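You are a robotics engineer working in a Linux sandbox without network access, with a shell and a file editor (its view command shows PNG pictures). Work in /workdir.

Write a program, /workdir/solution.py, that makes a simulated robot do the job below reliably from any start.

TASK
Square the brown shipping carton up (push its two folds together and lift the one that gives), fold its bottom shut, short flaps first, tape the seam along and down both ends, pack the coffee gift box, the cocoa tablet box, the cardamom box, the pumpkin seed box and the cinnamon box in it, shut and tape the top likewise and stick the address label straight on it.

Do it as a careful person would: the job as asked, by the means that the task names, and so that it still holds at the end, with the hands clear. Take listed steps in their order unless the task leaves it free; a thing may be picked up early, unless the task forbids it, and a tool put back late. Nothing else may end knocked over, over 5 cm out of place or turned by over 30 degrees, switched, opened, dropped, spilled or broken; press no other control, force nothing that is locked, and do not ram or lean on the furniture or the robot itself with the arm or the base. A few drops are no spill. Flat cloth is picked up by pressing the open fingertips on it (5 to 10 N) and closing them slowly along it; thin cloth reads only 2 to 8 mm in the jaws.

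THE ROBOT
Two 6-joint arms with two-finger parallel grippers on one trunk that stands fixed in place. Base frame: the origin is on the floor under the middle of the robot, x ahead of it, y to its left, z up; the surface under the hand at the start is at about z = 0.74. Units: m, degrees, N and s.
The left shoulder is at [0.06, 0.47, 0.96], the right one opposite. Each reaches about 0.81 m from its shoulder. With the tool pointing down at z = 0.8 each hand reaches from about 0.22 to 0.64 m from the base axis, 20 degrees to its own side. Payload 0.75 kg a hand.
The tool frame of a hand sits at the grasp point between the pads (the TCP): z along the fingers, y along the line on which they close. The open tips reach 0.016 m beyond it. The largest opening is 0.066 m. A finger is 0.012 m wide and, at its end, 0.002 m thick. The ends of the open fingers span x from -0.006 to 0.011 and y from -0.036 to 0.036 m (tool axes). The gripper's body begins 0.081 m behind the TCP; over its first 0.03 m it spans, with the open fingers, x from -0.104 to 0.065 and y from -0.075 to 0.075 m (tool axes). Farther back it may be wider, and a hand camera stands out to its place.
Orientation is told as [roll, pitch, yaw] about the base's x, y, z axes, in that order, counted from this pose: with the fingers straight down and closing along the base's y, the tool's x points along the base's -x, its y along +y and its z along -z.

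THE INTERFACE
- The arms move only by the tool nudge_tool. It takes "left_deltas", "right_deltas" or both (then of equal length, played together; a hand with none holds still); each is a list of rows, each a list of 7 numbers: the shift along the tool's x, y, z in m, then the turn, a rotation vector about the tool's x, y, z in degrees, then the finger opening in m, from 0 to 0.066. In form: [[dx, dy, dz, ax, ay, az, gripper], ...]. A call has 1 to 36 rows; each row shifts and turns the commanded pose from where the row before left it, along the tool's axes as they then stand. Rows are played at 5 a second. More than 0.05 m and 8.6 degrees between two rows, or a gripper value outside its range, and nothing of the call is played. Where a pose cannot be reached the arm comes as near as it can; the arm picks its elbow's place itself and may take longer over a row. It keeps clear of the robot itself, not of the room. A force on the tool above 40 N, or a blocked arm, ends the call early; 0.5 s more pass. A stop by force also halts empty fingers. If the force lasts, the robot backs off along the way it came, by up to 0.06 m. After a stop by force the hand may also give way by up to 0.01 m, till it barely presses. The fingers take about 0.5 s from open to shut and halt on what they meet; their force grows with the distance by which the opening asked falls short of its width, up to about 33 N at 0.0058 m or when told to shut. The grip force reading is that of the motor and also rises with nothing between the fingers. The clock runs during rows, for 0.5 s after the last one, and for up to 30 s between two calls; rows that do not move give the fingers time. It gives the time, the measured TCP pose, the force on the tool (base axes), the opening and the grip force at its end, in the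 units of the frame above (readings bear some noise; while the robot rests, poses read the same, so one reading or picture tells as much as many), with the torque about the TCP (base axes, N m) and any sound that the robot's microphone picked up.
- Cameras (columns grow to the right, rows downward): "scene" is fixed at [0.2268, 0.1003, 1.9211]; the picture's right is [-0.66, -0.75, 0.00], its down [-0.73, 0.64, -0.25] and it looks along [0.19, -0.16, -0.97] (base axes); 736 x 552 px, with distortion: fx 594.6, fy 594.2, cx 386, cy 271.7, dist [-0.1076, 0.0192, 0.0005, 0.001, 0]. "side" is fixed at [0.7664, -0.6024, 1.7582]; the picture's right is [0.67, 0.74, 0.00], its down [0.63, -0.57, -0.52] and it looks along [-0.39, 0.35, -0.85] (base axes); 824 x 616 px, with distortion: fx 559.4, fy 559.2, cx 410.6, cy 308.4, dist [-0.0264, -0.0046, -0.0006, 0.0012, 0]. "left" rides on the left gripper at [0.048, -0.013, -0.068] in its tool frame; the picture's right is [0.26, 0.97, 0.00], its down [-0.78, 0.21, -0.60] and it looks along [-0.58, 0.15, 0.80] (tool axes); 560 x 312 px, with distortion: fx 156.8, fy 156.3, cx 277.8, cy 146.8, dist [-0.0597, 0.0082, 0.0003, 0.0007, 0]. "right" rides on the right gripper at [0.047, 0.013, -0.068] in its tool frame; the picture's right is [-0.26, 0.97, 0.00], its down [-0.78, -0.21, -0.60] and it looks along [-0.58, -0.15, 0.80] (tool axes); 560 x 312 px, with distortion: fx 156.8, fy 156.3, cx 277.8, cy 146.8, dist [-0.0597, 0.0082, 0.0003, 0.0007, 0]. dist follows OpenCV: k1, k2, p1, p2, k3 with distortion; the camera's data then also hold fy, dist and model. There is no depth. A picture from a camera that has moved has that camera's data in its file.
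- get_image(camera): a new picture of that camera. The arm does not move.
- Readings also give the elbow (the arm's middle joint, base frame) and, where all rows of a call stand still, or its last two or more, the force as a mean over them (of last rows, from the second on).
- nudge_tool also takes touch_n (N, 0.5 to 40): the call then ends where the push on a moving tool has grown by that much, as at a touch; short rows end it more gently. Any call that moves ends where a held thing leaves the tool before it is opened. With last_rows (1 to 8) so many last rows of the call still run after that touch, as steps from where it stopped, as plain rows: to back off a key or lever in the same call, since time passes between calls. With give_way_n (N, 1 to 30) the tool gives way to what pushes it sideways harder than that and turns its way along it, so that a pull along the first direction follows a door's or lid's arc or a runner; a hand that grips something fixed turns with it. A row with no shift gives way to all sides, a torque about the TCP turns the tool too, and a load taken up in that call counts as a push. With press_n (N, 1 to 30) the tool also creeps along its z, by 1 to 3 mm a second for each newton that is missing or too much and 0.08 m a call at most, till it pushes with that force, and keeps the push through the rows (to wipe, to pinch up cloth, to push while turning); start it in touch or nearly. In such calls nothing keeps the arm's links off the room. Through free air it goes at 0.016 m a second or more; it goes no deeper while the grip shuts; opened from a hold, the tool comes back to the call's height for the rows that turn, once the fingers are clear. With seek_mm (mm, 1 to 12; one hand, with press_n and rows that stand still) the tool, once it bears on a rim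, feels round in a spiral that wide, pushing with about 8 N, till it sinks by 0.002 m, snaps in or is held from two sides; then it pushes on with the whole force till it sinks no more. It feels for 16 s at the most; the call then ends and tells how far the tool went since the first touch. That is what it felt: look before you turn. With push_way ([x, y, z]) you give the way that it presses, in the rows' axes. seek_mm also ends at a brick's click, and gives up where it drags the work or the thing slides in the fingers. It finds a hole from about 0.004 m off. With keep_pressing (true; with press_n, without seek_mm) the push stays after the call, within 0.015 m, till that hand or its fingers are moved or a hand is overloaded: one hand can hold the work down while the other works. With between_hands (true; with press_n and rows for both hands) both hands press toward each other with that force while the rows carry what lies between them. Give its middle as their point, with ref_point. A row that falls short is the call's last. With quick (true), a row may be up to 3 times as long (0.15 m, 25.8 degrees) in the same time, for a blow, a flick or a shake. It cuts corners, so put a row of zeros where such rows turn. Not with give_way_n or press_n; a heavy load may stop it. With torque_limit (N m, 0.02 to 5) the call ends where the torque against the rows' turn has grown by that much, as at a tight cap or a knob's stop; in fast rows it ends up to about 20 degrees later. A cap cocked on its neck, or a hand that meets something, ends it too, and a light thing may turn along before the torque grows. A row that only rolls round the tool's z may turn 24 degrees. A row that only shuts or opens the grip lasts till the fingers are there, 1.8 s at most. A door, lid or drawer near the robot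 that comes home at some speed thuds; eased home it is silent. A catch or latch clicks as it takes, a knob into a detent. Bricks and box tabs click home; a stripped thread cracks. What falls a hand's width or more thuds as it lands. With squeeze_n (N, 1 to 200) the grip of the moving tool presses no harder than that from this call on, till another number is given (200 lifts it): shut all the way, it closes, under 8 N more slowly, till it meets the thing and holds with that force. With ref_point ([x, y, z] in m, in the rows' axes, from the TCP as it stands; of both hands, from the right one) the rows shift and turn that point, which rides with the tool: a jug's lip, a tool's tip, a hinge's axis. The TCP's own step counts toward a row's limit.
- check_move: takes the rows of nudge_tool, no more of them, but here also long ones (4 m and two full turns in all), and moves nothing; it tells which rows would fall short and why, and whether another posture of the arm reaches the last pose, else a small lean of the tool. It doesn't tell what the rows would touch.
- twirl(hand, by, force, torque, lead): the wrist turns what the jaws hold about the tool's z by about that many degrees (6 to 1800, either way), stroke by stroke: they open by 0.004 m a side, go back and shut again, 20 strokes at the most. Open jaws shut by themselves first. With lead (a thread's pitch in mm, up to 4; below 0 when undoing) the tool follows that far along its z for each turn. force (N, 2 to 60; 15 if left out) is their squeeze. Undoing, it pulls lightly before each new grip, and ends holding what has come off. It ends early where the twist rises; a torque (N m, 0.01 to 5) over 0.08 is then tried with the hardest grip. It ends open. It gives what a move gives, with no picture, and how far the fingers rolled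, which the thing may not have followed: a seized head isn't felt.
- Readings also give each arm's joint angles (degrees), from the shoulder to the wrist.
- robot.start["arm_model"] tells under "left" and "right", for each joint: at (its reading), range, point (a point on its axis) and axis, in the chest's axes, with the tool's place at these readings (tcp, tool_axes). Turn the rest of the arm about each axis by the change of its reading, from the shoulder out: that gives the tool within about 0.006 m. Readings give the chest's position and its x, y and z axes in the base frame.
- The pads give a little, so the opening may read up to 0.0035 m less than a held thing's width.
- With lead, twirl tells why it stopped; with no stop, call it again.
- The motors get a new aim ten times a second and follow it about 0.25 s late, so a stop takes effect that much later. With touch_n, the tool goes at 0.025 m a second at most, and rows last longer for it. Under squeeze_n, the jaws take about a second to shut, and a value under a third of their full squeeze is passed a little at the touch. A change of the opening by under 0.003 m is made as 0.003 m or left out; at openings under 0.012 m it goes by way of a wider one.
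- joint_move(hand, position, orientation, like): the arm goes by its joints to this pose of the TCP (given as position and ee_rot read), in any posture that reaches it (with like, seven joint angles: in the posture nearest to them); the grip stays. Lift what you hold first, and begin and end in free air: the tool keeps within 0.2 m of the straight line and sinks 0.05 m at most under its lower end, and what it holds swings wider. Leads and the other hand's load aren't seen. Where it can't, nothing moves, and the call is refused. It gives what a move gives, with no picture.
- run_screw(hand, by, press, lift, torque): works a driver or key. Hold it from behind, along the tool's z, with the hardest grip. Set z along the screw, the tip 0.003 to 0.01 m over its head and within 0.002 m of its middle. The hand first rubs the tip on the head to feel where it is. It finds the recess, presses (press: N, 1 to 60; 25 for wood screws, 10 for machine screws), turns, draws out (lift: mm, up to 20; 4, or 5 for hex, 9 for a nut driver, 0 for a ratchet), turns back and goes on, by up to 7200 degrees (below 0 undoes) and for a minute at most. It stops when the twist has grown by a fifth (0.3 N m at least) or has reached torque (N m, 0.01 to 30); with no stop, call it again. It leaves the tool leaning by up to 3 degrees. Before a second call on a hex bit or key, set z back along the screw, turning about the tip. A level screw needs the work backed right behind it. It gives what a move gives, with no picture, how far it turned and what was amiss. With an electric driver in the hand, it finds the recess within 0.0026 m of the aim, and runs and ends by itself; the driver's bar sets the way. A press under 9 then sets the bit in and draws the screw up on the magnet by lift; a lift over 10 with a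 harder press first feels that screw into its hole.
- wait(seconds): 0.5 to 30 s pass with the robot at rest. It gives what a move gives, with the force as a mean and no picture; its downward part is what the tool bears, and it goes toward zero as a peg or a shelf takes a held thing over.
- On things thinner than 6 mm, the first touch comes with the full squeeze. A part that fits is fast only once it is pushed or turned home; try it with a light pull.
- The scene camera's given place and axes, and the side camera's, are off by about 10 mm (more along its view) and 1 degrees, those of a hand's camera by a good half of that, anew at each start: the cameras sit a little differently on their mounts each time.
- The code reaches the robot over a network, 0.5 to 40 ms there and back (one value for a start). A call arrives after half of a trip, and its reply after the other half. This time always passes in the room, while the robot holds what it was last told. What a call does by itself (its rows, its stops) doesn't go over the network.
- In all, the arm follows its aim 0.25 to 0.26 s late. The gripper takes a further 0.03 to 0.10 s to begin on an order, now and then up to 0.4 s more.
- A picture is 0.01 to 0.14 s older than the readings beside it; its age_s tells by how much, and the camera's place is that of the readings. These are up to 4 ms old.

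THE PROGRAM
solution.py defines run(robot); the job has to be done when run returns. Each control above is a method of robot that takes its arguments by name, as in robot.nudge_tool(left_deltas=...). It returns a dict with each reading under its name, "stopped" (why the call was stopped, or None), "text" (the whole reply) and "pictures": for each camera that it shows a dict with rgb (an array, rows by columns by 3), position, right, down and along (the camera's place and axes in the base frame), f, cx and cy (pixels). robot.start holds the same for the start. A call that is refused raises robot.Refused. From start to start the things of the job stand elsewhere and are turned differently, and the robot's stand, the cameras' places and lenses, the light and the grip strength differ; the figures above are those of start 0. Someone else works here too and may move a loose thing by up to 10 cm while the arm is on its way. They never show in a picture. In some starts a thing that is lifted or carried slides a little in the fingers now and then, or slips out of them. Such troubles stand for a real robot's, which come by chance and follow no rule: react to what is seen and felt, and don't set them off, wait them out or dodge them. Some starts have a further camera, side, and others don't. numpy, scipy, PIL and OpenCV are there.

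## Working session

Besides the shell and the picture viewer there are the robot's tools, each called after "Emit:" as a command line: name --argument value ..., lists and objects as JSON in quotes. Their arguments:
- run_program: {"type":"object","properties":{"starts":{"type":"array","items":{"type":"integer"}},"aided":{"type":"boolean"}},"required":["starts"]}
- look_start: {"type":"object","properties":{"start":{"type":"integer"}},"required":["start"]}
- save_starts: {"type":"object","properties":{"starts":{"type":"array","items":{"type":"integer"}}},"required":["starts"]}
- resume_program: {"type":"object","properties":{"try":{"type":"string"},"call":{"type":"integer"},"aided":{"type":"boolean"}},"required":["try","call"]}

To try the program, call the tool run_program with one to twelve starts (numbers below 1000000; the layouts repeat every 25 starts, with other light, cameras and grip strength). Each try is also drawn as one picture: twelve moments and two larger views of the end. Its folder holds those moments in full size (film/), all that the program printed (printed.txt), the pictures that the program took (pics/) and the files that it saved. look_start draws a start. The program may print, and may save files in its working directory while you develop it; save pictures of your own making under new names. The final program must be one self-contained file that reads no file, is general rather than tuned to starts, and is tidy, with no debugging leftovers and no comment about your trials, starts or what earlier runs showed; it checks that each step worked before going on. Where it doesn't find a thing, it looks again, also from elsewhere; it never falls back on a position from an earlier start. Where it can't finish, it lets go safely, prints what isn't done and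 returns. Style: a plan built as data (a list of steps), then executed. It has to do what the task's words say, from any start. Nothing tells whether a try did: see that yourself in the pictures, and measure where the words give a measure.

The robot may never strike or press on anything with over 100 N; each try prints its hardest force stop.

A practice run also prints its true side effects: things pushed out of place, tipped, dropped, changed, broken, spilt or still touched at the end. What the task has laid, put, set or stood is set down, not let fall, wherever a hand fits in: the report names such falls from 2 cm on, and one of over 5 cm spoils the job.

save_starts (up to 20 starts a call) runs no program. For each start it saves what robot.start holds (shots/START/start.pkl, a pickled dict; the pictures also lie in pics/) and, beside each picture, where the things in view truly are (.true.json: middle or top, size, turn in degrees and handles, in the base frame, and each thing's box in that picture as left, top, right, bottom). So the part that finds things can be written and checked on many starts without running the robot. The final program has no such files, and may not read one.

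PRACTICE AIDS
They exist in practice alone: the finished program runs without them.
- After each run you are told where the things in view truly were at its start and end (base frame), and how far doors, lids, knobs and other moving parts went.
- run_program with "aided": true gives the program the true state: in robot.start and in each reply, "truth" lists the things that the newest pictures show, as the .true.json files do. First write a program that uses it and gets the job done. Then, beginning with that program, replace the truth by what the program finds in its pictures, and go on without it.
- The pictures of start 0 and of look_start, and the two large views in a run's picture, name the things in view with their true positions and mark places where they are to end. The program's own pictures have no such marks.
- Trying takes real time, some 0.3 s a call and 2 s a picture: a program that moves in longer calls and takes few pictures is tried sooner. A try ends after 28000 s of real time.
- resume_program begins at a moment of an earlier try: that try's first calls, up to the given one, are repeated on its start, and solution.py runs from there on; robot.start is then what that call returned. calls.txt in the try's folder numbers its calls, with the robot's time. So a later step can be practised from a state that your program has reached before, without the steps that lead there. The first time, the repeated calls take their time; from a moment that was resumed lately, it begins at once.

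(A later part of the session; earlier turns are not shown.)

```bash
cd /workdir && cat src/a_geometry.py src/b_motion.py
```

```text
"""Assembles a flat shipping carton, packs five boxes in it, tapes it shut and labels it.

Lengths are in metres and angles in degrees, in the robot's base frame.
"""
import re
from collections import namedtuple
from functools import partial

import cv2
import numpy as np
from scipy import ndimage
from scipy.optimize import least_squares
from scipy.spatial import cKDTree
from scipy.spatial.transform import Rotation

# --------------------------------------------------------------------------- geometry

X, Y, Z = np.eye(3)
DOWN = np.diag([-1.0, 1.0, -1.0])  # tool axes with the fingers straight down
TABLE = 0.74
TIP = 0.016  # the fingertips reach this far beyond the tool's centre point
OPEN = 0.066

Pose = namedtuple("Pose", "p R gap", defaults=(None, None))  # None keeps that part as it is


class Trouble(Exception):
    """A step did not work."""


def require(condition, complaint):
    if not condition:
        raise Trouble(complaint)


def vec(*values):
    return np.array(values, float)


def norm(v):
    return float(np.linalg.norm(v))


def unit(v):
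    return np.asarray(v, float) / norm(v)


def sin(angle):
    return np.sin(np.radians(angle))


def cos(angle):
    return np.cos(np.radians(angle))


def tan(angle):
    return np.tan(np.radians(angle))


def wrap(angle, period=360):
    return (angle + period / 2) % period - period / 2


def heading(yaw):
    return vec(cos(yaw), sin(yaw), 0)


def yaw_of(v):
    return float(np.degrees(np.arctan2(v[1], v[0])))


def flat(p):
    return vec(p[0], p[1], 0)


def rot_x(a):
    return np.array([[1, 0, 0], [0, cos(a), -sin(a)], [0, sin(a), cos(a)]])


def rot_y(a):
    return np.array([[cos(a), 0, sin(a)], [0, 1, 0], [-sin(a), 0, cos(a)]])


def rot_z(a):
    return np.array([[cos(a), -sin(a), 0], [sin(a), cos(a), 0], [0, 0, 1]])


def rotvec(R):
    return Rotation.from_matrix(R).as_rotvec(degrees=True)


def rotation(v):
    return cv2.Rodrigues(np.radians(np.asarray(v, float)))[0]


def aim(z, x=None, y=None):
    """Tool axes with the fingers along z and the tool's x (or y) as near as can be to x (or y)."""
    z = unit(z)
    if y is None:
        y = np.cross(z, x)
    y = unit(y - z * (z @ y))
    return np.column_stack([np.cross(y, z), y, z])


def pointing(yaw, pitch, flip=1):
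    """Tool axes pointing toward yaw and pitch below level, the fingers side by side."""
    return aim(heading(yaw) * cos(pitch) - Z * sin(pitch), y=flip * heading(yaw + 90))


def tips_at(point, R, gap=None):
    return Pose(point - TIP * R[:, 2], R, gap)


def backed(pose, distance, gap=None):
    """The pose drawn back along its fingers."""
    return Pose(pose.p - distance * pose.R[:, 2], pose.R, pose.gap if gap is None else gap)


def shifted(pose, offset, gap=None):
    return Pose(pose.p + offset, pose.R, pose.gap if gap is None else gap)


def between(a, b, share):
    return Pose(a.p + (b.p - a.p) * share, a.R @ rotation(rotvec(a.R.T @ b.R) * share), b.gap)


def ramp(value, low, high):
    return np.clip((value - low) / (high - low), 0, 1)


def grid(*ranges):
    return np.stack(np.meshgrid(*ranges, indexing="ij"), -1).reshape(-1, len(ranges))


def block(centre, axes, half):
    """A cuboid as four rows: its centre and its three half edges."""
    return np.vstack([centre, (axes * half).T])


def span(low, high):
    return block(np.add(low, high) / 2, np.eye(3), np.abs(np.subtract(high, low)) / 2)


def placed(blocks, origin, axes):
    blocks = np.asarray(blocks) @ axes.T
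    blocks[:, 0] += origin
    return blocks


class Guess:
    """Numbers that pictures are to pin down, and how far off they may be beforehand."""

    def __init__(self, value, spread):
        self.value, self.prior, self.spread = vec(*value), vec(*value), vec(*spread)


# --------------------------------------------------------------------------- arms

SIDES = ("left", "right")
JOINT_MIN = vec(-175, -104, 2, -175, -105, -175)
JOINT_MAX = vec(175, 70, 178, 175, 126, 175)
ELBOW = vec(0.06, 0, 0.3)  # from the shoulder, with the upper arm upright
FOREARM = 0.3
HAND = 0.1997  # from the wrist to the tool's centre point
REACH = 0.565  # the wrist is kept this near to the shoulder
FRICTION = vec(0.15, 0.8, 0.36, 0.12, 0.17, 0.2)  # how far each joint trails its command
SAG_WRIST = vec(0, 2.7, 0.8, 0, 0, 0)  # how far it sags for each metre of lever to the wrist
SAG_HAND = vec(0, 0.7, 1.0, 1.8, 1.5, 0)  # and from there to the fingers
GIVE = vec(0.32, 0.32, 0.17, 0.72, 0.3, 3)  # how far it gives for each newton metre
ROWS_PER_CALL = 36
Posture = namedtuple("Posture", "q gap", defaults=(OPEN,))
PARKED = Posture((-30, -40, 120, 0, 90, 0))  # out of the scene camera's view of the table


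def hand_blocks(gap):
    """Fingers, then the body of a hand, in the tool's axes."""
    fingers = [span((-wide, way * gap / 2, start), (wide, way * (gap / 2 + thick), end)) for way in (1, -1)
               for wide, thick, start, end in ((0.011, 0.008, 0, TIP), (0.019, 0.018, -0.025, 0), (0.029, 0.028, -0.08, -0.025))]
    return np.array(fingers + [span((-0.025, -0.075, -0.107), (0.025, 0.075, -0.081)),
                               span((-0.113, -0.023, -0.145), (-0.04, 0.023, -0.098)),
                               span((0.03, -0.03, -0.1), (0.065, 0.03, -0.075)),
                               span((-0.045, -0.03, -0.235), (0.035, 0.03, -0.1))])


def hand_at(pose):
    return placed(hand_blocks(pose.gap), pose.p, pose.R)


def link_block(start, end, across, half):
    return block((start + end) / 2, aim(end - start, y=across), (half, half, norm(end - start) / 2 + half))


class Arm:
    """One arm: its kinematics, its readings and what it has been told."""

    def __init__(self, side):
        self.side = side
        self.sign = 1 if side == "right" else -1
        self.shoulder = vec(0.06, -0.47 * self.sign, 0.96)
        self.offsets = Guess([0] * 6, [1.5, 1, 1.5, 2.5, 2.5, 2.5])  # of the joints from their readings
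        self.seat = Guess([0] * 6, [0.007, 0.007, 0.004, 0.25, 0.25, 0.01])  # shift and tilt of the shoulder
        self.mount = Guess([0] * 6, [0.004, 0.004, 0.006, 0.6, 0.6, 0.6])  # shift and turn of the hand camera
        self.told = self.q = self.gap = self.squeeze = None  # as read
        self.goal_q = self.goal_gap = None  # where it is meant to be
        self.sent = None  # the commanded pose that brings it there
        self.way = np.zeros(6)  # in which sense each joint moved last
        self.trim = np.zeros(6)  # what a load adds to the joints' sag
        self.adrift = False  # whether the robot's command may differ from the one sent

    def read(self, reply):
        angles = Rotation.from_euler("xyz", reply[self.side + "_ee_rot"], degrees=True)
        self.told = Pose(vec(*reply[self.side + "_position"]), angles.as_matrix() @ DOWN)
        self.q = np.delete(vec(*reply[self.side + "_joint angles"]), 2)
        self.gap, self.squeeze = reply[self.side + "_finger_gap"], reply[self.side + "_grip_force"]

    @property
    def pose(self):
        return self.corrected(self.told, self.q)

    @property
    def goal(self):
        return self.pose_at(self.goal_q, self.goal_gap)

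    @property
    def tips(self):
        return self.pose.p + TIP * self.pose.R[:, 2]

    @property
    def lag(self):
        """How far the tool stands off its goal, which is how hard it presses."""
        return self.pose.p - self.goal.p

    def ideal(self, q):
        """Elbow, wrist and tool points from the shoulder, the tool's axes and the joints' axes of a faultless arm."""
        s = self.sign
        turret = rot_z(s * q[0])
        forearm = turret @ rot_y(q[1] + q[2])
        twisted = forearm @ rot_z(s * q[3])
        R = twisted @ rot_y(q[4]) @ rot_z(s * q[5])
        elbow = turret @ rot_y(q[1]) @ ELBOW
        wrist = elbow + FOREARM * forearm[:, 2]
        axes = np.array([s * Z, turret[:, 1], turret[:, 1], s * forearm[:, 2], twisted[:, 1], s * R[:, 2]])
        return np.array([elbow, wrist, wrist + HAND * R[:, 2]]), R, axes

    def links(self, q):
        """Elbow, wrist and tool points and the tool's axes when the joints read q."""
        points, R, _ = self.ideal(q + self.offsets.value)
        tilt = rotation(self.seat.value[3:])
        return points @ tilt.T + self.shoulder + self.seat.value[:3], tilt @ R

    def pose_at(self, q, gap=None):
        points, R = self.links(q)
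        return Pose(points[2], R, gap)

    def corrected(self, told, q):
        (points, R, _), real = self.ideal(q), self.pose_at(q)
        return Pose(real.p + told.p - self.shoulder - points[2], real.R @ R.T @ told.R)

    def blocks(self, q, gap):
        """The hand's blocks, then forearm and upper arm."""
        (elbow, wrist, tool), R = self.links(q)
        across = heading(self.sign * q[0] + 90)
        return np.vstack([hand_at(Pose(tool, R, gap)),
                          [link_block(elbow, wrist, across, 0.033), link_block(self.shoulder, elbow, across, 0.04)]])

    def reach(self, pose):
        return norm(pose.p - HAND * pose.R[:, 2] - self.shoulder - self.seat.value[:3])

    def eased(self, pose):
        """The pose, leaned about its fingertips as far toward the shoulder as it takes to reach it."""
        if self.reach(pose) <= REACH:
            return pose
        fingers, length = pose.R[:, 2], HAND + TIP
        tips = pose.p + TIP * fingers
        ray = tips - self.shoulder - self.seat.value[:3]
        most = np.arccos(min((ray @ ray + length ** 2 - REACH ** 2) / (2 * norm(ray) * length), 1))
        lean = np.degrees(np.arccos(fingers @ unit(ray)) - most)
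        return tips_at(tips, rotation(lean * unit(np.cross(fingers, ray))) @ pose.R, pose.gap)

    def joints_for(self, pose, near=None):
        """Joint readings for the pose, with the wrist nearest to near or least twisted; None if it is too far away."""
        s, tilt = self.sign, rotation(self.seat.value[3:])
        w = (pose.p - HAND * pose.R[:, 2] - self.shoulder - self.seat.value[:3]) @ tilt
        upper, slant = norm(ELBOW), np.degrees(np.arctan2(ELBOW[0], ELBOW[2]))
        c = (w @ w - upper ** 2 - FOREARM ** 2) / (2 * upper * FOREARM)
        if abs(c) > 1:
            return None
        bend = np.degrees(np.arccos(c))
        lean = np.degrees(np.arctan2(np.hypot(w[0], w[1]), w[2])
                          - np.arctan2(FOREARM * sin(bend), upper + FOREARM * c))
        M = (tilt @ rot_z(yaw_of(w)) @ rot_y(lean + bend)).T @ pose.R
        twist, roll = yaw_of(M[:, 2]), yaw_of((-M[2, 0], M[2, 1]))
        pitch = np.degrees(np.arccos(np.clip(M[2, 2], -1, 1)))
        arm = (s * yaw_of(w), lean - slant, bend + slant)
        both = (vec(*arm, s * twist, pitch, s * roll), vec(*arm, s * twist + 180, -pitch, s * roll + 180))
        return min((wrap(q - self.offsets.value) for q in both),
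                   key=lambda q: abs(q[3]) + 10 * max(-35 - q[4], 0) if near is None else np.abs(wrap(q - near))[3:].sum())

    def along_line(self, start, end, q, count):
        """Joint readings from q on, in so many steps along the straight way between two poses."""
        angles = [q]
        for share in np.arange(1, count + 1) / count:
            angles.append(self.joints_for(between(start, end, share), angles[-1]))
            require(within_limits(angles[-1]), f"the {self.side} arm cannot follow the way to {end.p.round(2)}")
        return np.array(angles)

    def ways_along(self, path):
        """With the wrist bent either way: how far the joints keep off their limits along the poses, and the first posture."""
        path = [self.eased(pose) for pose in path]
        q = self.joints_for(path[0])
        for angles in ([q], [self.joints_for(path[0], wrap(q + (0, 0, 0, 180, -2 * q[4], 180)))]):
            for pose in path[1:]:
                angles.append(angles[-1] + wrap(self.joints_for(pose, angles[-1]) - angles[-1]))
            yield np.minimum(angles - JOINT_MIN, JOINT_MAX - angles)[:, 3:].min(), Posture(tuple(angles[0]), path[0].gap)

    def start_of(self, path):
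        return max(self.ways_along(path))[1]

    def can_reach(self, pose, margin=4, reach=0.585):
        return self.reach(pose) < reach and within_limits(self.joints_for(pose), margin)

    def pushing(self, pose, force):
        """The pose to aim at so that the fingertips push with that force when they are held in the pose."""
        q = self.joints_for(self.eased(pose), self.goal_q)
        (elbow, wrist, tool), R, axes = self.ideal(q)
        levers = tool + TIP * R[:, 2] - np.array([0 * Z, 0 * Z, elbow, wrist, wrist, wrist])
        return self.pose_at(q + GIVE * (np.cross(axes, levers) @ force), pose.gap)

    def command_for(self, q, way):
        """The pose to command so that the soft joints come to rest at q."""
        (elbow, wrist, tool), _, axes = self.ideal(q)
        hubs = np.array([0 * Z, 0 * Z, elbow, wrist, wrist, wrist])
        lift = SAG_WRIST * np.cross(axes, wrist - hubs)[:, 2] + SAG_HAND * np.cross(axes, tool - wrist)[:, 2]
        points, R, _ = self.ideal(np.clip(q + lift + FRICTION * way + self.trim, JOINT_MIN + 0.5, JOINT_MAX - 0.5))
        return Pose(self.shoulder + points[2], R)

    def row_to(self, q, gap):
        """The next row of a nudge, which takes the arm on to the joint angles q."""
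        self.way = np.clip(self.way + (q - self.goal_q) / 0.15, -1, 1)
        self.goal_q, self.goal_gap = q, gap
        new, old = self.command_for(q, self.way), self.sent
        shift, turn = old.R.T @ (new.p - old.p), rotvec(old.R.T @ new.R)
        shift *= min(1, 0.049 / max(norm(shift), 1e-9))
        turn *= min(1, 8.5 / max(norm(turn), 1e-9))
        self.sent = Pose(old.p + old.R @ shift, old.R @ rotation(turn))
        return [*map(float, shift), *map(float, turn), float(np.clip(gap, 0, OPEN))]

    def rest_where_it_is(self, gap):
        """After a stop the robot's command is the pose at which it stands."""
        self.goal_q, self.goal_gap, self.sent, self.adrift = self.q, gap, self.told, True


def within_limits(q, margin=0):
    return q is not None and bool((q > JOINT_MIN + margin).all() and (q < JOINT_MAX - margin).all())


class Rig:
    """Moves both arms along paths of poses."""

    def __init__(self, robot):
        self.robot = robot
        self.arms = {side: Arm(side) for side in SIDES}
        self.left, self.right = self.arms.values()
        self.sounds = []
        for arm in self.arms.values():
            arm.read(robot.start)
            arm.rest_where_it_is(OPEN)

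    def call(self, name, **arguments):
        reply = getattr(self.robot, name)(**arguments)
        if "left_position" in reply:
            for arm in self.arms.values():
                arm.read(reply)
        for heard in re.findall(r"heard: (.*)", reply["text"]):
            self.sounds += re.findall(r"\w+", heard)
        for side in re.findall(r"(left|right) hand out of reach", reply["text"]):
            self.arms[side].adrift = True
        return reply

    def anchor(self, side):
        """Tell an arm in free air its pose outright, as rows only ever add to the pose commanded before."""
        arm = self.arms[side]
        if arm.adrift or np.abs(arm.goal_q - arm.q).max() > 8:
            pose = arm.command_for(arm.goal_q, arm.way)
            angles = Rotation.from_matrix(pose.R @ DOWN).as_euler("xyz", degrees=True)
            try:
                self.call("joint_move", hand=side, position=pose.p.tolist(), orientation=angles.tolist(),
                          like=np.insert(arm.goal_q, 2, 0).tolist())
                arm.sent, arm.adrift = pose, False
            except self.robot.Refused:
                pass

    def leap(self, arm, posture):
        """Go to a posture through a straight wrist, where rows would leave open which way it bends."""
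        arm.goal_q = vec(*posture.q)
        self.anchor(arm.side)
        require(np.abs(arm.goal_q - arm.q).max() < 15, f"the {arm.side} arm has not come to its posture")

    def plan(self, paths, step, turn, by_joints):
        """Joint angles and finger openings, row by row, for paths that both arms follow together."""
        rows = {side: [] for side in paths}
        here = {side: (self.arms[side].goal, self.arms[side].goal_q) for side in paths}
        for index in range(max(map(len, paths.values()))):
            legs, count = {}, 1
            for side, path in paths.items():
                arm, (start, q0) = self.arms[side], here[side]
                end = path[min(index, len(path) - 1)]
                if isinstance(end, Posture):
                    end, q1 = arm.pose_at(vec(*end.q), end.gap), vec(*end.q)
                else:
                    end = arm.eased(Pose(*(old if new is None else new for old, new in zip(start, end))))
                    q1 = arm.joints_for(end)
                require(not by_joints or within_limits(q1), f"the {side} arm cannot reach {end.p.round(2)}")
                samples = [arm.pose_at(q) for q in np.linspace(q0, q1, 13)] if by_joints else [start, end]
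                pace = max(max(norm(b.p - a.p) / step, norm(rotvec(a.R.T @ b.R)) / turn)
                           for a, b in zip(samples, samples[1:]))
                count = max(count, int(np.ceil(max(pace * (len(samples) - 1), by_joints and np.abs(q1 - q0).max() / 12))))
                legs[side] = start, end, q0, q1
            for count in (count, 2 * count, 3 * count):
                parts = {side: np.linspace(q0, q1, count + 1) if by_joints else self.arms[side].along_line(start, end, q0, count)
                         for side, (start, end, q0, q1) in legs.items()}
                fastest = max(np.abs(np.diff(part, axis=0)).max() for part in parts.values())
                if fastest < 16:
                    break
            require(fastest < 60, "a wrist cannot follow its way")
            for side, (_, end, _, _) in legs.items():
                rows[side] += [(q, end.gap) for q in parts[side][1:]]
                here[side] = end, parts[side][-1]
        return rows

    def play(self, rows):
        """Play planned rows; returns why the robot stopped, or None."""
        while len(next(iter(rows.values()))):
            deltas = {side + "_deltas": [self.arms[side].row_to(*row) for row in part[:ROWS_PER_CALL]]
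                      for side, part in rows.items()}
            stopped, done = self.call("nudge_tool", **deltas)["stopped"], ROWS_PER_CALL
            if stopped:
                at = re.search(r"row (\d+)", stopped)
                done = min(int(at.group(1)) if at else done, len(next(iter(deltas.values()))))
                for side, part in rows.items():
                    self.arms[side].rest_where_it_is(part[max(done - 1, 0)][1])
                if "left the tool" not in stopped:
                    return stopped
                rows = {side: part[:done] + part[max(done - 1, 0):] for side, part in rows.items()}
            rows = {side: part[done:] for side, part in rows.items()}
        return None

    def move(self, left=None, right=None, step=0.025, turn=6, rest=1, by_joints=False):
        """Move to a pose or through a list of poses, by at most step and turn a row, and rest some rows."""
        paths = {side: path if isinstance(path, list) else [path]
                 for side, path in zip(SIDES, (left, right)) if path is not None}
        rows = self.plan(paths, step, turn, by_joints)
        return self.play({side: part + part[-1:] * rest for side, part in rows.items()})

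    def swing(self, left=None, right=None):
        """Move through free air by the joints."""
        stopped = self.move(left, right, step=0.04, turn=8, rest=2, by_joints=True)
        require(not stopped, f"an arm was stopped on its way: {stopped}")
        for side, path in zip(SIDES, (left, right)):
            if path is not None:
                self.anchor(side)

    def move_one(self, arm, path, **pace):
        return self.move(**{arm.side: path}, **pace)

    def swing_one(self, arm, path):
        self.swing(**{arm.side: path})

    def follow(self, pairs, **pace):
        """Move both hands through a list of pairs of poses."""
        return self.move(*map(list, zip(*pairs)), **pace)

    def back_off(self, distance, gap=None):
        self.move(*(backed(arm.goal, distance, gap) for arm in self.arms.values()))

    def grip(self, rest=4, **gaps):
        self.move(**{side: Pose(None, None, gap) for side, gap in gaps.items()}, rest=rest)

    def settle(self, *sides, tries=2):
        """In free air, take out what the arms stand off their goals."""
        for side in sides or SIDES:
            self.anchor(side)
        for _ in range(tries):
            rows = {}
            for side in sides or SIDES:
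                arm = self.arms[side]
                error = arm.goal_q - arm.q
                if norm(arm.lag) > 0.0015 or np.abs(error[3:]).max() > 0.7:
                    arm.trim = np.clip(arm.trim + error, -4, 4)
                    arm.way = np.where(np.abs(error) > 0.12, np.sign(error), arm.way)
                    rows[side] = [(arm.goal_q, arm.goal_gap)] * 2
            if rows:
                self.play(rows)
```

```bash
cd /workdir && cat src/c_sight.py
```

```text
# --------------------------------------------------------------------------- pictures

WORK_AREA = grid(np.arange(0.3, 0.72, 0.01), np.arange(-0.65, 0.65, 0.01), [TABLE])
WHITE = (0.11, -0.09)  # the tint that overexposed pixels have lost


def covers(blocks, eye, rays):
    """Whether each ray from the eye meets any of the blocks."""
    hit = np.zeros(len(rays), bool)
    for centre, inverse in zip(blocks[:, 0], np.linalg.inv(blocks[:, 1:])):
        start, way = ((eye - centre) @ inverse)[:, None], inverse.T @ rays.T + 1e-12
        one, other = (-1 - start) / way, (1 - start) / way
        hit |= np.maximum(np.minimum(one, other).max(0), 0) < np.maximum(one, other).min(0)
    return hit


class View:
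    """One picture, its camera, and its colours told relative to the blue of the table."""

    def __init__(self, picture, arm, guesses):
        self.rgb = picture["rgb"].astype(np.float32)
        self.focal = vec(picture["f"], picture.get("fy", picture["f"]))
        self.centre = vec(picture["cx"], picture["cy"])
        self.dist = vec(*picture.get("dist", [0] * 5))
        self.given = Pose(vec(*picture["position"]), np.array([picture["right"], picture["down"], picture["along"]]).T)
        self.arm, self.guesses = arm, guesses
        if arm:
            self.told, self.q, self.gap = arm.told, arm.q, arm.gap
            self.given = Pose((self.given.p - arm.told.p) @ arm.told.R, arm.told.R.T @ self.given.R)
        self.state = self.tool = self.eye = self.axes = self.colours = None
        self.shades = {}
        self.place()

    def place(self):
        """Put the camera where the guesses have it: the first moves it on its mount, the last with its hand."""
        state = np.concatenate([guess.value for guess in self.guesses])
        if not np.array_equal(state, self.state):
            self.state, self.eye, self.axes = state, self.given.p + state[:3], rotation(state[3:6]) @ self.given.R
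            if self.arm:
                p, R, _ = self.arm.corrected(self.told, self.q)
                self.tool = Pose(p + state[-6:-3], rotation(state[-3:]) @ R)
                self.eye, self.axes = self.tool.p + self.tool.R @ self.eye, self.tool.R @ self.axes

    def project(self, points):
        local = (points - self.eye) @ self.axes
        x, y = np.clip(local[..., :2] / np.maximum(local[..., 2:], 1e-3), -3.5, 3.5).T
        k1, k2, p1, p2, k3 = self.dist
        r = x * x + y * y
        radial = 1 + r * (k1 + r * (k2 + r * k3))
        return np.array([x * radial + 2 * p1 * x * y + p2 * (r + 2 * x * x),
                         y * radial + p1 * (r + 2 * y * y) + 2 * p2 * x * y]).T * self.focal + self.centre

    def rays(self, pixels):
        ideal = ((np.asarray(pixels, float) - self.centre) / self.focal).reshape(-1, 1, 2)
        plain = cv2.undistortPointsIter(ideal, np.eye(3), self.dist, None, None, (cv2.TERM_CRITERIA_COUNT, 20, 0))
        return np.insert(plain[:, 0], 2, 1, axis=1) @ self.axes.T

    def sample(self, image, pixels):
        """The image's values at pixels, given as an array of rows of points."""
        parts = [cv2.remap(image, np.float32(pixels[at:at + 30000]), None, cv2.INTER_LINEAR) for at in range(0, len(pixels), 30000)]
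        return np.concatenate(parts) if parts else np.zeros(pixels.shape[:2] + image.shape[2:])

    def hide(self, blocks):
        """Note which pixels the blocks stand before."""
        height, width = self.rgb.shape[:2]
        pixels = grid(np.arange(2, height, 4), np.arange(2, width, 4))[:, ::-1]
        covered = covers(blocks, self.eye, self.rays(pixels)).reshape(len(range(2, height, 4)), -1)
        clear = cv2.resize(np.float32(~covered), (width, height))
        clear[[0, -1]] = clear[:, [0, -1]] = 0
        self.shades["clear"] = cv2.erode(np.float32(clear > 0.5), np.ones((7, 7)))

    def shows(self, points):
        ahead = (points - self.eye) @ self.axes[:, 2] > 0.02
        return ahead & (self.sample(self.shades["clear"], self.project(points)[:, None])[:, 0] > 0.5)

    def balance(self, table=None):
        """Tell each pixel's log red and log blue over green and its light relative to the table's; returns these."""
        logs = np.log(cv2.GaussianBlur(self.rgb, (0, 0), 0.7) + 8)
        colours = np.dstack([logs[..., 0] - logs[..., 1], logs[..., 2] - logs[..., 1], logs.mean(2)])
        shown = WORK_AREA[self.shows(WORK_AREA)]
        if len(shown) > 100:
            seen = self.sample(colours, self.project(shown)[:, None])[:, 0]
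            seen = seen[seen[:, 2] > np.percentile(seen[:, 2], 90) - 0.8]
            blueness = seen[:, 1] - seen[:, 0]
            if table is None:
                table = np.median(seen[blueness > np.percentile(blueness, 85) - 0.15], axis=0)
            alike = seen[np.linalg.norm(seen[:, :2] - table[:2], axis=1) < 0.12]
            if len(alike) > 30:
                table = vec(*table[:2], np.median(alike[:, 2]))
        self.colours = np.float32(colours - table)
        glare = cv2.GaussianBlur(ramp(self.rgb.max(2), 238, 252) * ramp(self.rgb.min(2), 200, 230), (0, 0), 0.7)
        self.colours[..., :2] += glare[..., None] * (WHITE - self.colours[..., :2])
        return table

    def shade(self, name):
        """How much each pixel is of the named colour, from 0 to 1."""
        if name not in self.shades:
            self.shades[name] = 1 - self.shade(name[4:]) if name.startswith("not ") \
                else np.float32(COLOURS[name](*self.colours.transpose(2, 0, 1)))
        return self.shades[name]


COLOURS = {
    "table": lambda red, blue, light: (ramp(np.abs(red - blue + 0.04 + 0.05 * light), 0.2, 0.13) * ramp(np.abs(red + blue), 0.17, 0.09)
                                       * ramp(light, -1.4, -1.1)),
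    "card": lambda red, blue, light: (ramp(red - blue, 0.3, 0.45) * ramp(red - blue, 1.6, 1.35) * ramp(red, -0.05, 0.05)
                                      * ramp(blue + 0.6 * red, 0.05, -0.05) * ramp(light, -1.5, -1.2)),
    "red": lambda red, blue, light: ramp(red + 0.6 * blue, 0.35, 0.55),
    "tape": lambda red, blue, light: ramp(red - blue, 0.85, 1.15),
    "dark": lambda red, blue, light: ramp(light, -0.55, -0.85),
    "white": lambda red, blue, light: (np.maximum(ramp(light, -0.25, 0.05) * ramp(red - blue, 0.05, 0.11), ramp(light, 0.15, 0.24))
                                       * ramp(red - blue, 0.62, 0.5)),
}


class Shape(Guess):
    """A thing made of blocks, which follow from some numbers; the first three are x, y and yaw."""

    def __init__(self, build, colours, value, spread):
        super().__init__(value, spread)
        self.build, self.colours, self.built = build, colours, (None, None)

    @property
    def blocks(self):
        if self.built[0] != tuple(self.value):
            self.built = tuple(self.value), self.build(*self.value)
        return self.built[1]

    @property
    def centre(self):
        return flat(self.value)

    @property
    def yaw(self):
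        return self.value[2]

    def outline(self, view, spacing=0.008):
        """A function that gives points along its outline in the view; their tangents, and the way outward."""
        blocks, index, local, along = self.blocks, [], [], []
        for number, lengths in enumerate(np.linalg.norm(blocks[:, 1:], axis=2)):
            for axis, count in enumerate((2 * lengths / spacing).astype(int)):
                for corner in ((1, 1), (1, -1), (-1, 1), (-1, -1)):
                    local += [(1, *corner[:axis], (2 * k + 1) / count - 1, *corner[axis:]) for k in range(count)]
                index += [number] * 4 * count
                along += [axis + 1] * 4 * count
        index, local = np.array(index), np.array(local)
        points, tangents = np.einsum("nk,nkd->nd", local, blocks[index]), blocks[index, along]
        rays = points - view.eye
        aside = np.cross(rays, tangents)
        aside /= np.linalg.norm(aside, axis=1)[:, None]
        hair = aside * np.linalg.norm(rays, axis=1)[:, None] * 0.4 / view.focal[0]
        this, that = covers(blocks, view.eye, rays + hair), covers(blocks, view.eye, rays - hair)
        keep = (this != that) & view.shows(points)
        index, local = index[keep], local[keep]
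        return (lambda: np.einsum("nk,nkd->nd", local, self.blocks[index]), tangents[keep],
                np.where(this[:, None], -aside, aside)[keep])


class Fingers:
    """The outline of the open fingers in their own hand's camera, the nearer finger first."""
    colours = ("dark", "not dark")
    CORNERS = np.array([[(0.0143, 0.0415, -0.009), (0.0084, 0.0325, TIP), (-0.0028, 0.033, TIP), (-0.017, 0.0368, -0.024)],
                        [(0.0155, -0.0352, -0.009), (0.008, -0.0325, TIP), (-0.0024, -0.033, TIP), (-0.0016, -0.0267, -0.024)]])

    def outline(self, view):
        corners, steps = self.CORNERS * (1, view.arm.sign, 1), np.r_[0:0.9:12j, 1.25:1.75:4j, 2.08:2.99:14j]
        tangents = np.diff(corners, axis=1)[:, steps.astype(int)]
        points = corners[:, steps.astype(int)] + tangents * (steps % 1)[:, None]
        outward = points - corners.mean(1, keepdims=True)
        return (lambda: view.tool.p + points.reshape(-1, 3) @ view.tool.R.T,
                tangents.reshape(-1, 3) @ view.tool.R.T, outward.reshape(-1, 3) @ view.tool.R.T)


class Sighting:
    """The places where a view shows the edges of a shape, looked for within reach pixels of its outline."""

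    def __init__(self, view, shape, reach):
        view.place()
        self.view, self.shape = view, shape
        self.points, tangents, outward = shape.outline(view)
        self.found = np.zeros(len(tangents), bool)
        self.normals = self.places = np.zeros((0, 2))
        if len(tangents):
            pixels, ahead, beside = (view.project(self.points() + 0.002 * way) for way in (0, tangents, outward))
            normals = (ahead - pixels)[:, ::-1] * (1, -1)
            normals *= (np.sign((normals * (beside - pixels)).sum(1)) / (np.linalg.norm(normals, axis=1) + 1e-12))[:, None]
            self.look_along(pixels, normals, reach)

    def look_along(self, pixels, normals, reach):
        view, offsets = self.view, np.arange(-reach - 5, reach + 5.1, 0.5)
        lines = pixels[:, None] + offsets[:, None] * normals[:, None]
        inside, outside = (ndimage.uniform_filter1d(view.sample(view.shade(name), lines), 5, axis=1)
                           for name in self.shape.colours)
        merit = inside[:, 5:-15] * outside[:, 16:-4] * (1 - 0.5 * outside[:, 5:-15])
        best = np.argmax(merit * (1 - 0.25 * np.abs(offsets[10:-10]) / reach)
                         + 0.1 * (outside[:, 12:-8] - outside[:, 8:-12]), axis=1)
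        places = pixels + offsets[best + 10, None] * normals
        for _ in range(2):
            profile = view.sample(view.rgb, places[:, None] + np.arange(-3, 3.1, 0.5)[:, None] * normals[:, None])
            profile -= profile[:, -2:].mean(1, keepdims=True)
            contrast = profile[:, :2].mean(1)
            share = np.einsum("nkc,nc->nk", profile, contrast) / ((contrast ** 2).sum(1)[:, None] + 1)
            places += (0.5 * np.clip(share, 0, 1).sum(1, keepdims=True) - 3.25) * normals
        self.found = (merit[np.arange(len(best)), best] > 0.45) & (np.linalg.norm(contrast, axis=1) > 12)
        self.normals, self.places = normals[self.found], places[self.found]

    def misses(self):
        """By how many pixels the outline lies outside the edges found for it."""
        self.view.place()
        return ((self.view.project(self.points()[self.found]) - self.places) * self.normals).sum(1)


def fit(pairs, guesses, reaches):
    """Adjust the guesses till, for each pair of view and shape, the outline lies on the edges; returns the sightings."""
    columns = [(guess, k) for guess in guesses for k in np.flatnonzero(guess.spread)]
    spread = vec(*(guess.spread[k] for guess, k in columns))
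    for reach in reaches:
        sightings = [Sighting(view, shape, reach) for view, shape in pairs]
        for scale in (reach / 3, reach / 6):
            misses = [sighting.misses() for sighting in sightings]
            slopes = [np.zeros((len(part), len(columns))) for part in misses]
            for column, (guess, k) in enumerate(columns):
                guess.value[k] += 0.01 * guess.spread[k]
                for sighting, part, slope in zip(sightings, misses, slopes):
                    if len(part) and (guess is sighting.shape or guess in sighting.view.guesses):
                        slope[:, column] = (sighting.misses() - part) / 0.01
                guess.value[k] -= 0.01 * guess.spread[k]
            misses, slopes = np.concatenate(misses), np.vstack(slopes)
            drift, step = vec(*(guess.value[k] - guess.prior[k] for guess, k in columns)) / spread, 0 * spread
            for _ in range(5):
                weighted = slopes.T / (1 + ((misses + slopes @ step) / max(scale, 0.5)) ** 2) / max(reach / 4, 1) ** 2
                step = -np.linalg.solve(weighted @ slopes + np.eye(len(columns)), weighted @ misses + drift)
            for (guess, k), change in zip(columns, step * spread):
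                guess.value[k] += change
    return sightings


def match(sightings):
    """The share of the outline in sight that lies on edges."""
    return sum((np.abs(s.misses()) < 1.2).sum() for s in sightings) / (sum(len(s.found) for s in sightings) + 4)


def laid(points, places):
    """For each place (x, y, yaw) the points turned and shifted to it."""
    spots = (points[:, 0] + 1j * points[:, 1]) * np.exp(1j * np.radians(places[:, 2:])) + places[:, :1] + 1j * places[:, 1:2]
    return np.dstack([spots.real, spots.imag, np.broadcast_to(points[:, 2], spots.shape)])


def evidence(view, name, points):
    """How much the view has the colour at rows of points, on average for each row; hidden points count as a third."""
    clear = view.shades["clear"]
    return view.sample(view.shade(name) * clear + (1 - clear) / 3 - 1 / 3, view.project(points)).mean(1) + 1 / 3


def likelihoods(view, shape, places, grain):
    """For each place, how well the colours on both sides of the shape's outline suit its standing there."""
    shown, view.shades["clear"] = view.shades["clear"], np.ones_like(view.shades["clear"])
    points, _, outward = shape.outline(view)
    view.shades["clear"] = shown
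    every = max(len(outward) // 40, 1)
    return sum(evidence(view, name, laid(((points() + way * grain * outward - shape.centre) @ rot_z(shape.yaw))[::every], places))
               for name, way in zip(shape.colours, (-1, 1))) / 2


class Eyes:
    """Takes pictures and keeps what is known of the cameras."""

    def __init__(self, rig):
        self.rig = rig
        self.scene = Guess([0] * 6, [0.008, 0.008, 0.012, 0.7, 0.7, 0.7])
        self.tables = {}  # the table's colour in each camera

    def look(self, camera="scene"):
        return self.view(camera, self.rig.call("get_image", camera=camera)["pictures"][camera])

    def view(self, camera, picture):
        own = self.rig.arms.get(camera)
        slack = Guess([0] * 6, [0.0007] * 3 + [0.12] * 3)
        view = View(picture, own, [own.mount, own.offsets, own.seat, slack] if own else [self.scene])
        view.hide(np.vstack([arm.blocks(arm.q, arm.gap)[np.r_[:6, 11] if arm is own else slice(None)]
                             for arm in self.rig.arms.values()]))
        self.tables[camera] = view.balance(self.tables.get(camera))
        return view
```

```bash
cd /workdir && cat src/d_things.py src/e_job.py
```

```text
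# --------------------------------------------------------------------------- the things of the job

LENGTH, WIDTH, FLAP, SHEET = 0.24, 0.17, 0.085, 0.0035  # the carton
LONG_HINGE, SHORT_HINGE = 0.051, 0.047  # from the middle of its walls
LYING = TABLE + SHEET / 2  # the level of the front wall while the carton lies on it
ON_FLAPS = TABLE + LONG_HINGE + FLAP  # the level of the walls' middle, as the carton stands
ON_END = TABLE + (LENGTH + SHEET) / 2
ON_BOTTOM = TABLE + LONG_HINGE + SHEET / 2
UP, SHORTS_IN, SHUT = (0, 0, 0, 0), (0, 0, 90, 90), (90, 90, 90, 90)  # the front, back, right and left upper flaps
Box = namedtuple("Box", "size colour")  # the colour is the mean of its top
BOXES = {"coffee gift box": Box((0.1, 0.054, 0.04), (-0.1, -0.33, -0.08)),
         "cardamom box": Box((0.07, 0.046, 0.03), (-0.18, -0.16, 0.07)),
         "pumpkin seed box": Box((0.075, 0.048, 0.032), (0.12, -0.47, 0.28)),
         "cinnamon box": Box((0.09, 0.04, 0.028), (0.42, -0.42, 0.11)),
         "cocoa tablet box": Box((0.095, 0.052, 0.036), (0.37, -0.3, -0.17))}
PLATE = span((-0.3, -0.7, TABLE), (0.185, 0.7, 0.83))  # on which the arms stand
LOOSE = (0.03, 0.03, 10)  # how far a thing may be off the place where it is looked for


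def carton_blocks(opening, bottom_flaps=(0,) * 4, top_flaps=(0,) * 4):
    """Walls and flaps about the front wall's middle: x toward the top, y along that wall and z toward the back wall."""
    side = vec(0, -cos(opening), sin(opening))
    walls = ((0 * Y, Y, LENGTH, LONG_HINGE), (WIDTH * side, -Y, LENGTH, LONG_HINGE),
             ((WIDTH * side - LENGTH * Y) / 2, -side, WIDTH, SHORT_HINGE),
             ((WIDTH * side + LENGTH * Y) / 2, side, WIDTH, SHORT_HINGE))
    blocks = []
    for (middle, along, length, hinge), *angles in zip(walls, bottom_flaps, top_flaps):
        inward = vec(0, -along[2], along[1])
        blocks.append([middle, hinge * X, length / 2 * along, SHEET / 2 * inward])
        for way, angle in zip((-X, X), angles):
            out, face = way * cos(angle) + inward * sin(angle), inward * cos(angle) - way * sin(angle)
            blocks.append([middle + hinge * way + FLAP / 2 * out, FLAP / 2 * out, (length / 2 - 0.002) * along,
                           SHEET / 2 * face])
    return np.array(blocks)


def placed_carton(level, x, y, yaw, opening, *upper_flaps):
    if level == LYING:
        return placed(carton_blocks(opening), vec(x, y, level), rot_z(yaw))
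    along, across = heading(yaw), heading(yaw - 90)
    front = vec(x, y, level) - WIDTH / 2 * heading(yaw + opening - 180)
    axes = np.column_stack([-along, -Z, across] if level == ON_END else [-Z, along, across])
    return placed(carton_blocks(opening, upper_flaps, SHUT if level == ON_BOTTOM else UP), front, axes)


class Site(namedtuple("Site", "centre yaw level opening", defaults=(90,))):
    """Where the carton is; as it stands, 'along' runs with its seam and 'across' toward its back wall."""
    along = property(lambda self: heading(self.yaw))
    across = property(lambda self: heading(self.yaw + self.opening - 180))

    def at(self, along, across, up):
        return self.centre + along * self.along + across * self.across + (self.level + up) * Z


class Carton(Shape):
    """The carton at a site with its upper flaps folded in by some angles, and by how much its angles are in doubt."""
    site = property(lambda self: Site(self.centre, self.yaw, self.level, self.value[3]))
    flaps = property(lambda self: self.value[4:])

    def __init__(self, site, flaps=UP, wall_doubt=3, flap_doubt=4):
        self.level, lies = site.level, site.level == LYING
        super().__init__(partial(placed_carton, site.level), ("card", "table" if lies else "not card"),
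                         (*site.centre[:2], site.yaw, site.opening, *flaps), (*LOOSE, wall_doubt, *[0 if lies else flap_doubt] * 4))


def clearance(blocks, obstacles, shifts=np.zeros((1, 3))):
    """For each shift of the blocks, how far they keep from the obstacles that stand as high; negative if they overlap."""
    ways = np.array([heading(yaw) for yaw in range(0, 360, 10)] + [-Z]).T
    own, other = (way * part[:, 0] @ ways + np.abs(part[:, 1:] @ ways).sum(1) for way, part in ((1, blocks), (-1, obstacles)))
    return -(own[:, None] + other + (shifts @ ways)[:, None, None]).min(3).max((1, 2))


def disc_blocks(centre, radius, half_height):
    return [block(centre, rot_z(turn), (radius * cos(11.25), radius * sin(11.25), half_height))
            for turn in np.arange(0, 180, 22.5)]


# The tape gun about the middle of its handle: x toward the roller, z along the roll's axis.
GUN_REDS = np.array([span((-0.062, -0.01, -0.0135), (0.062, 0.01, 0.0135)), *disc_blocks(vec(0.1245, 0.024, 0.023), 0.0385, 0.001)])
GUN_TAPE = np.array([span((0.17, -0.04, -0.023), (0.23, -0.014, 0.027)), *disc_blocks(vec(0.2313, -0.031, 0.002), 0.019, 0.025),
                     *disc_blocks(vec(0.1275, 0.024, 0.002), 0.052, 0.025)])
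GUN_BULK = np.array([GUN_REDS[0], span((0.07, -0.028, -0.029), (0.178, 0.076, 0.029)), span((0.178, -0.04, -0.029), (0.242, 0.01, 0.029))])
GUN_LEVEL = TABLE + 0.029


def lying_gun(x, y, yaw, blocks=GUN_REDS):
    return placed(blocks, vec(x, y, GUN_LEVEL), rot_z(yaw))


def lying_box(size, x, y, yaw):
    return block(vec(x, y, TABLE + size[2] / 2), rot_z(yaw), vec(*size) / 2)[None]


def lying_label(x, y, yaw, z=0.815):
    return block(vec(x, y, z), rot_z(yaw), (0.057, 0.038, 0.0002))[None]


def standing_feeder(x, y, yaw):
    return np.vstack([placed([span((-0.085, -0.06, 0), (0.033, 0.06, 0.075))], vec(x, y, TABLE), rot_z(yaw)), lying_label(x, y, yaw)])


def put(shape, place):
    shape.value[:len(place)] = shape.prior[:len(place)] = place


def around(shape, far, step, turn, turn_step):
    """Places (x, y, yaw) within some distance and angle of the shape's."""
    near = np.arange(-far, far + step / 2, step)
    return shape.value[:3] + grid(near, near, np.arange(-turn, turn + turn_step / 2, turn_step))


def turned(spots, yaws):
    return np.c_[np.repeat(spots[:, :2], len(yaws), axis=0), np.tile(yaws, len(spots))]


def top_colours(view, box, places):
    """For each place, the colours that the view has where the box's top would be, and how much like the table they are."""
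    top = box.blocks[0]
    face = grid(np.linspace(-0.85, 0.85, 13), np.linspace(-0.8, 0.8, 7)) @ top[1:3] @ rot_z(box.yaw) + (top[0, 2] + top[3, 2]) * Z
    soft = cv2.GaussianBlur(np.dstack([view.colours, view.shade("table")]), (0, 0), 0.0025 * view.focal[0] / norm(view.eye - top[0]))
    return view.sample(soft, view.project(laid(face, places)))


def correlation(colours, look, strips):
    """How well each of the colour patterns goes with the look, when so many strips of them are levelled out one by one."""
    seen, known = (pattern[..., :3].reshape(len(pattern), strips, -1, 3) for pattern in (colours, look[None]))
    seen, known = (pattern - pattern.mean(2, keepdims=True) for pattern in (seen, known))
    return np.maximum((seen * known).sum((1, 2, 3)), 0) / np.sqrt((seen ** 2).sum((1, 2, 3)) * (known ** 2).sum() + 1e-3)


def search(view, shape, places, grain, colour=None):
    """Put the shape at that one of the places which suits the view best, and fit it there; returns its match."""
    if not len(places):
        return 0
    scores = likelihoods(view, shape, places, grain)
    if colour:
        scores -= 0.02 * np.minimum((((top_colours(view, shape, places).mean(1)[:, :3] - colour) / (0.07, 0.07, 0.2)) ** 2).sum(1), 40)
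    put(shape, places[np.argmax(scores)])
    return match(fit([(view, shape)], [shape], (8, 4, 3)))


def recognise(view, box, look, places):
    """Put the box near that one of the places where its top looks most as it did at first; returns how much alike, up to 1."""
    if not len(places):
        return 0
    for step in (0.003, 0.001, 0.001):
        colours = top_colours(view, box, places)
        change = (colours - look).mean(1)
        alike = correlation(colours, look, 1) * np.sqrt(correlation(colours, look, 13)) * ramp(change[:, 3], 0.35, 0.08)
        if not view.arm:
            alike *= ramp(np.linalg.norm(change[:, :2], axis=1), 0.45, 0.2)
        put(box, places[np.argmax(alike)])
        places = around(box, 2 * step, step, 2000 * step, 1000 * step)
    return alike.max()


def spots_of(view, taken, near_edge, colour, z, step=0.008):
    """Points at the height z over the table, round which the view has the colour and none of the blocks taken."""
    spots = grid(np.arange(near_edge + 0.01, 0.78, step), np.arange(-0.7, 0.7, step), [z])
    spots = spots[evidence(view, colour, spots[:, None] + grid([-0.007, 0, 0.007], [-0.007, 0, 0.007], [0])) > 0.7]
    spots = spots[evidence(view, "table", spots[:, None] + [0.1 * heading(yaw) for yaw in range(0, 360, 20)]) > 0.25]
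    return spots[~covers(np.vstack(taken), view.eye, spots - view.eye)]


def table_edge(view):
    """The x at which the table begins."""
    xs = np.arange(0.4, 0.18, -0.002)
    blue = view.sample(view.shade("table"), view.project(grid(xs, np.arange(-0.55, 0.55, 0.02), [TABLE]).reshape(len(xs), -1, 3)))
    return xs[np.argmax(np.append(blue.mean(1)[:-1] < 0.15, True))]


# --------------------------------------------------------------------------- the job and its survey

SURVEY = ((0, 35, 75, 55, 80, 115), (-5, 10, 120, 65, 80, -30), (50, 45, 45, 0, 95, 15),
          (45, 0, 130, 25, 10, -20), (80, 55, 30, -45, 105, -100), (80, 5, 125, -65, 55, -75))
FOUND = 0.55  # this share of a thing's outline or look has to match
CROSS = np.array([Z, X + Z, Z - X])  # the middle and both ends of a block's top
Taken = namedtuple("Taken", "arm name pose")


class Job:
    """The robot and what is known of the things."""
    site = property(lambda self: self.carton.site)

    def __init__(self, robot):
        self.rig = Rig(robot)
        self.eyes = Eyes(self.rig)
        self.near_edge = None  # of the table
        self.carton = None
        self.loose = {"tape gun": Shape(lying_gun, ("red", "not red"), (0.45, 0, 0), LOOSE),
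                      "address label": Shape(lying_label, ("white", "not white"), (0.45, 0, 0), LOOSE),
                      **{name: Shape(partial(lying_box, box.size), ("not table", "table"), (0.45, 0, 0), LOOSE)
                         for name, box in BOXES.items()}}  # what lies on the table
        self.looks = {}  # of the boxes' tops
        self.taken = None  # which arm holds which of these, and in what pose it took it
        self.stroke = None  # of the tape gun
        self.gun_place = None  # the pose in which it was taken, till it lies there again

    def obstacles(self, names):
        """The blocks that those loose things take up; the label stands for its feeder."""
        bulk = {"address label": standing_feeder, "tape gun": partial(lying_gun, blocks=GUN_BULK)}
        return np.vstack([np.zeros((0, 4, 3))] + [bulk.get(name, self.loose[name].build)(*self.loose[name].value) for name in names])

    def all_but(self, name):
        return np.vstack([self.obstacles(self.loose.keys() - {name}), self.carton.blocks, [PLATE]])

    def room_for(self, site, left=None, right=None, margin=0.015):
        """The nearest site to that one where the carton, and hands in those poses, are in reach and clear of the loose things."""
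        hands = [(arm, pose) for arm, pose in zip(self.rig.arms.values(), (left, right)) if pose]
        blocks = np.vstack([Carton(site).blocks] + [hand_at(pose) for _, pose in hands])
        shifts = grid(np.arange(-0.08, 0.035, 0.01), np.arange(-0.08, 0.145, 0.01), [0])
        shifts = shifts[site.centre[0] + shifts[:, 0] > self.near_edge + 0.075]
        strain = vec(*(sum(max(arm.reach(shifted(pose, shift)) - REACH, 0) for arm, pose in hands) for shift in shifts))
        room = np.minimum(clearance(blocks, np.vstack([self.obstacles(self.loose), [PLATE]]), shifts), margin)
        return site._replace(centre=site.centre + shifts[np.argmin(np.linalg.norm(shifts * (1.5, 1, 1), axis=1) + 3 * strain - 10 * room)])

    def inspect(self, *shapes, far=0.12, turn=32):
        """Look at the carton from both hands and from above, and keep the shape that suits best; returns the view from above."""
        self.rig.swing(*(Pose(vec(0.29, -0.02 - 0.33 * arm.sign, 1.09), rot_z(68 * arm.sign) @ DOWN, OPEN)
                         for arm in self.rig.arms.values()))
        views = [self.eyes.look(camera) for camera in ("scene", *SIDES)]

        def suits(shape):
            search(views[0], shape, around(shape, far, 0.01, turn, 4), 0.01)
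            sightings = fit([(view, shape) for view in views], [shape, *(view.guesses[-1] for view in views[1:])], (10, 5, 3))
            report(self, shape, views, sightings)
            return match(sightings)

        merits = [suits(shape) for shape in shapes]
        require(max(merits) > 0.4, "the carton does not look as it should")
        self.carton = shapes[np.argmax(merits)]
        self.update(views[0])
        return views[0]

    def glance(self, flaps=SHUT):
        """Follow up from above where the standing carton has slid to; returns the view, if the carton shows in it."""
        view, shape = self.eyes.look(), Carton(self.site, flaps, 1, 0)
        sightings = fit([(view, shape)], [shape], (16, 8, 3))
        report(self, shape, [view], sightings)
        if match(sightings) > 0.4:
            self.carton = shape
            return view
        return None

    def confirm(self, view, name):
        """Look for a loose thing about where it is thought to be; returns its match."""
        shape = self.loose[name]
        places = around(shape, 0.012, 0.004, 12, 4)
        merit = recognise(view, shape, self.looks[name], places) if name in self.looks else search(view, shape, places, 0.006)
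        confirmed(self, name, view, merit)
        return merit

    def spot(self, view, name, known):
        """Look for a loose thing all over the table, but where the carton and the known things are; returns its match."""
        shape, spots = self.loose[name], partial(spots_of, view, [self.carton.blocks, self.obstacles(known)], self.near_edge)
        if name == "tape gun":
            return search(view, shape, turned(spots("red", 0.78), np.arange(0, 360, 8)), 0.008)
        if name == "address label":
            return search(view, shape, turned(spots("white", 0.815), np.arange(90, 270, 8)), 0.006)
        tops = spots("not table", TABLE + BOXES[name].size[2])
        if name in self.looks:
            return recognise(view, shape, self.looks[name], turned(tops, np.arange(0, 360, 12)))
        return search(view, shape, turned(tops, np.arange(0, 180, 12)), 0.006, BOXES[name].colour)

    def update(self, view, sought=None):
        """Follow up those loose things, or else the ones whose places are in sight, the clearest first; returns those found."""
        before = {name: shape.value.copy() for name, shape in self.loose.items()}
        if sought is None:
            sought = [name for name, shape in self.loose.items() if view.shows(shape.blocks[0, 0] + CROSS @ shape.blocks[0, 1:]).all()]
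        near = {name: (self.confirm(view, name), self.loose[name].value.copy()) for name in sought}
        found = [name for name in sought if near[name][0] > 0.72]
        for least in (0.8, 0.65, FOUND):
            for name in sought:
                if name not in found and self.spot(view, name, found) > max(least, near[name][0]):
                    found.append(name)
                elif name not in found and near[name][0] > least:
                    put(self.loose[name], near[name][1])
                    found.append(name)
        for name, shape in self.loose.items():
            put(shape, shape.value if name in found else before[name])
            if name in found and name in BOXES and name not in self.looks:
                self.looks[name] = top_colours(view, shape, shape.value[None])[0]
        return found

    def hover_over(self, name, arm, grasp, height):
        """Bring the hand over a loose thing, wherever it has been put meanwhile; returns the pose in which to take it."""
        shape, move = self.loose[name], partial(self.rig.swing_one, arm)
        for attempt in range(4):
            move(PARKED)
            self.update(self.eyes.look(), self.loose if attempt else None)
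            aimed, centre, yaw = grasp(shape), shape.centre, shape.yaw
            move([backed(aimed, 0.12), backed(aimed, height)])
            self.rig.settle(arm.side)
            view = self.eyes.look(arm.side)
            if self.update(view, [name]) and norm(shape.centre - centre) < 0.025 and abs(wrap(shape.yaw - yaw)) < 20:
                sightings = fit([(view, shape)], [shape], (8, 4, 3))
                seen(self, name, view, sightings)
                turn = rot_z(shape.yaw - yaw)
                return Pose(shape.centre + turn @ (aimed.p - centre), turn @ aimed.R, aimed.gap)
            move(backed(aimed, 0.12))
        raise Trouble(f"the {name} is not to be found")


def survey(job):
    """Find the things and, from pictures of them in many postures, the faults of the arms and cameras."""
    rig, eyes = job.rig, job.eyes
    rig.swing(PARKED, PARKED)
    before = eyes.look()
    job.near_edge, job.carton = table_edge(before), Carton(Site(vec(0.45, 0.05, 0), 0, LYING, 2), wall_doubt=0)
    search(before, job.carton, around(job.carton, 0.24, 0.015, 44, 4), 0.012)
    require(match(fit([(before, job.carton)], [job.carton, eyes.scene], (8, 4, 3))) > 0.5, "the flat carton is not to be seen")
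    marks = [job.carton] + [job.loose[name] for name in job.update(before, job.loose)]
    views = []
    for side in SIDES:
        for q in SURVEY:
            rig.swing(**{side: Posture(q)})
            views.append(eyes.look(side))
        rig.swing(**{side: PARKED})
    after = eyes.look()
    marks = [shape for shape in marks if match([Sighting(after, shape, 3)]) > 0.8 * match([Sighting(before, shape, 3)])]
    require(job.carton in marks, "the carton has been moved")
    require(calibrate(job, views, after, marks), "the pictures from the hands do not agree with the one from above")
    job.near_edge = table_edge(after)
    missing = list(job.loose)
    for view in [after] + views:
        found = job.update(view, missing)
        missing = [name for name in missing if name not in found]
    require(not missing, f"not to be seen: {', '.join(missing)}")


def calibrate(job, views, scene, marks):
    arms, fingers = job.rig.arms.values(), [(view, Fingers()) for view in views]
    fit(fingers, [arm.mount for arm in arms], (22, 12, 5))
    guesses = [job.eyes.scene, *marks, *(guess for arm in arms for guess in (arm.offsets, arm.seat))]
    fit([(view, job.carton) for view in views] + [(scene, shape) for shape in marks], guesses, (36, 20, 10))
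    guesses += [arm.mount for arm in arms] + [view.guesses[-1] for view in views]
    sightings = fit([(view, shape) for view in views + [scene] for shape in marks] + fingers, guesses, (6, 3))
    return all(match([s for s in sightings if s.view.arm is arm and s.shape is job.carton]) > 0.5 for arm in arms)
```

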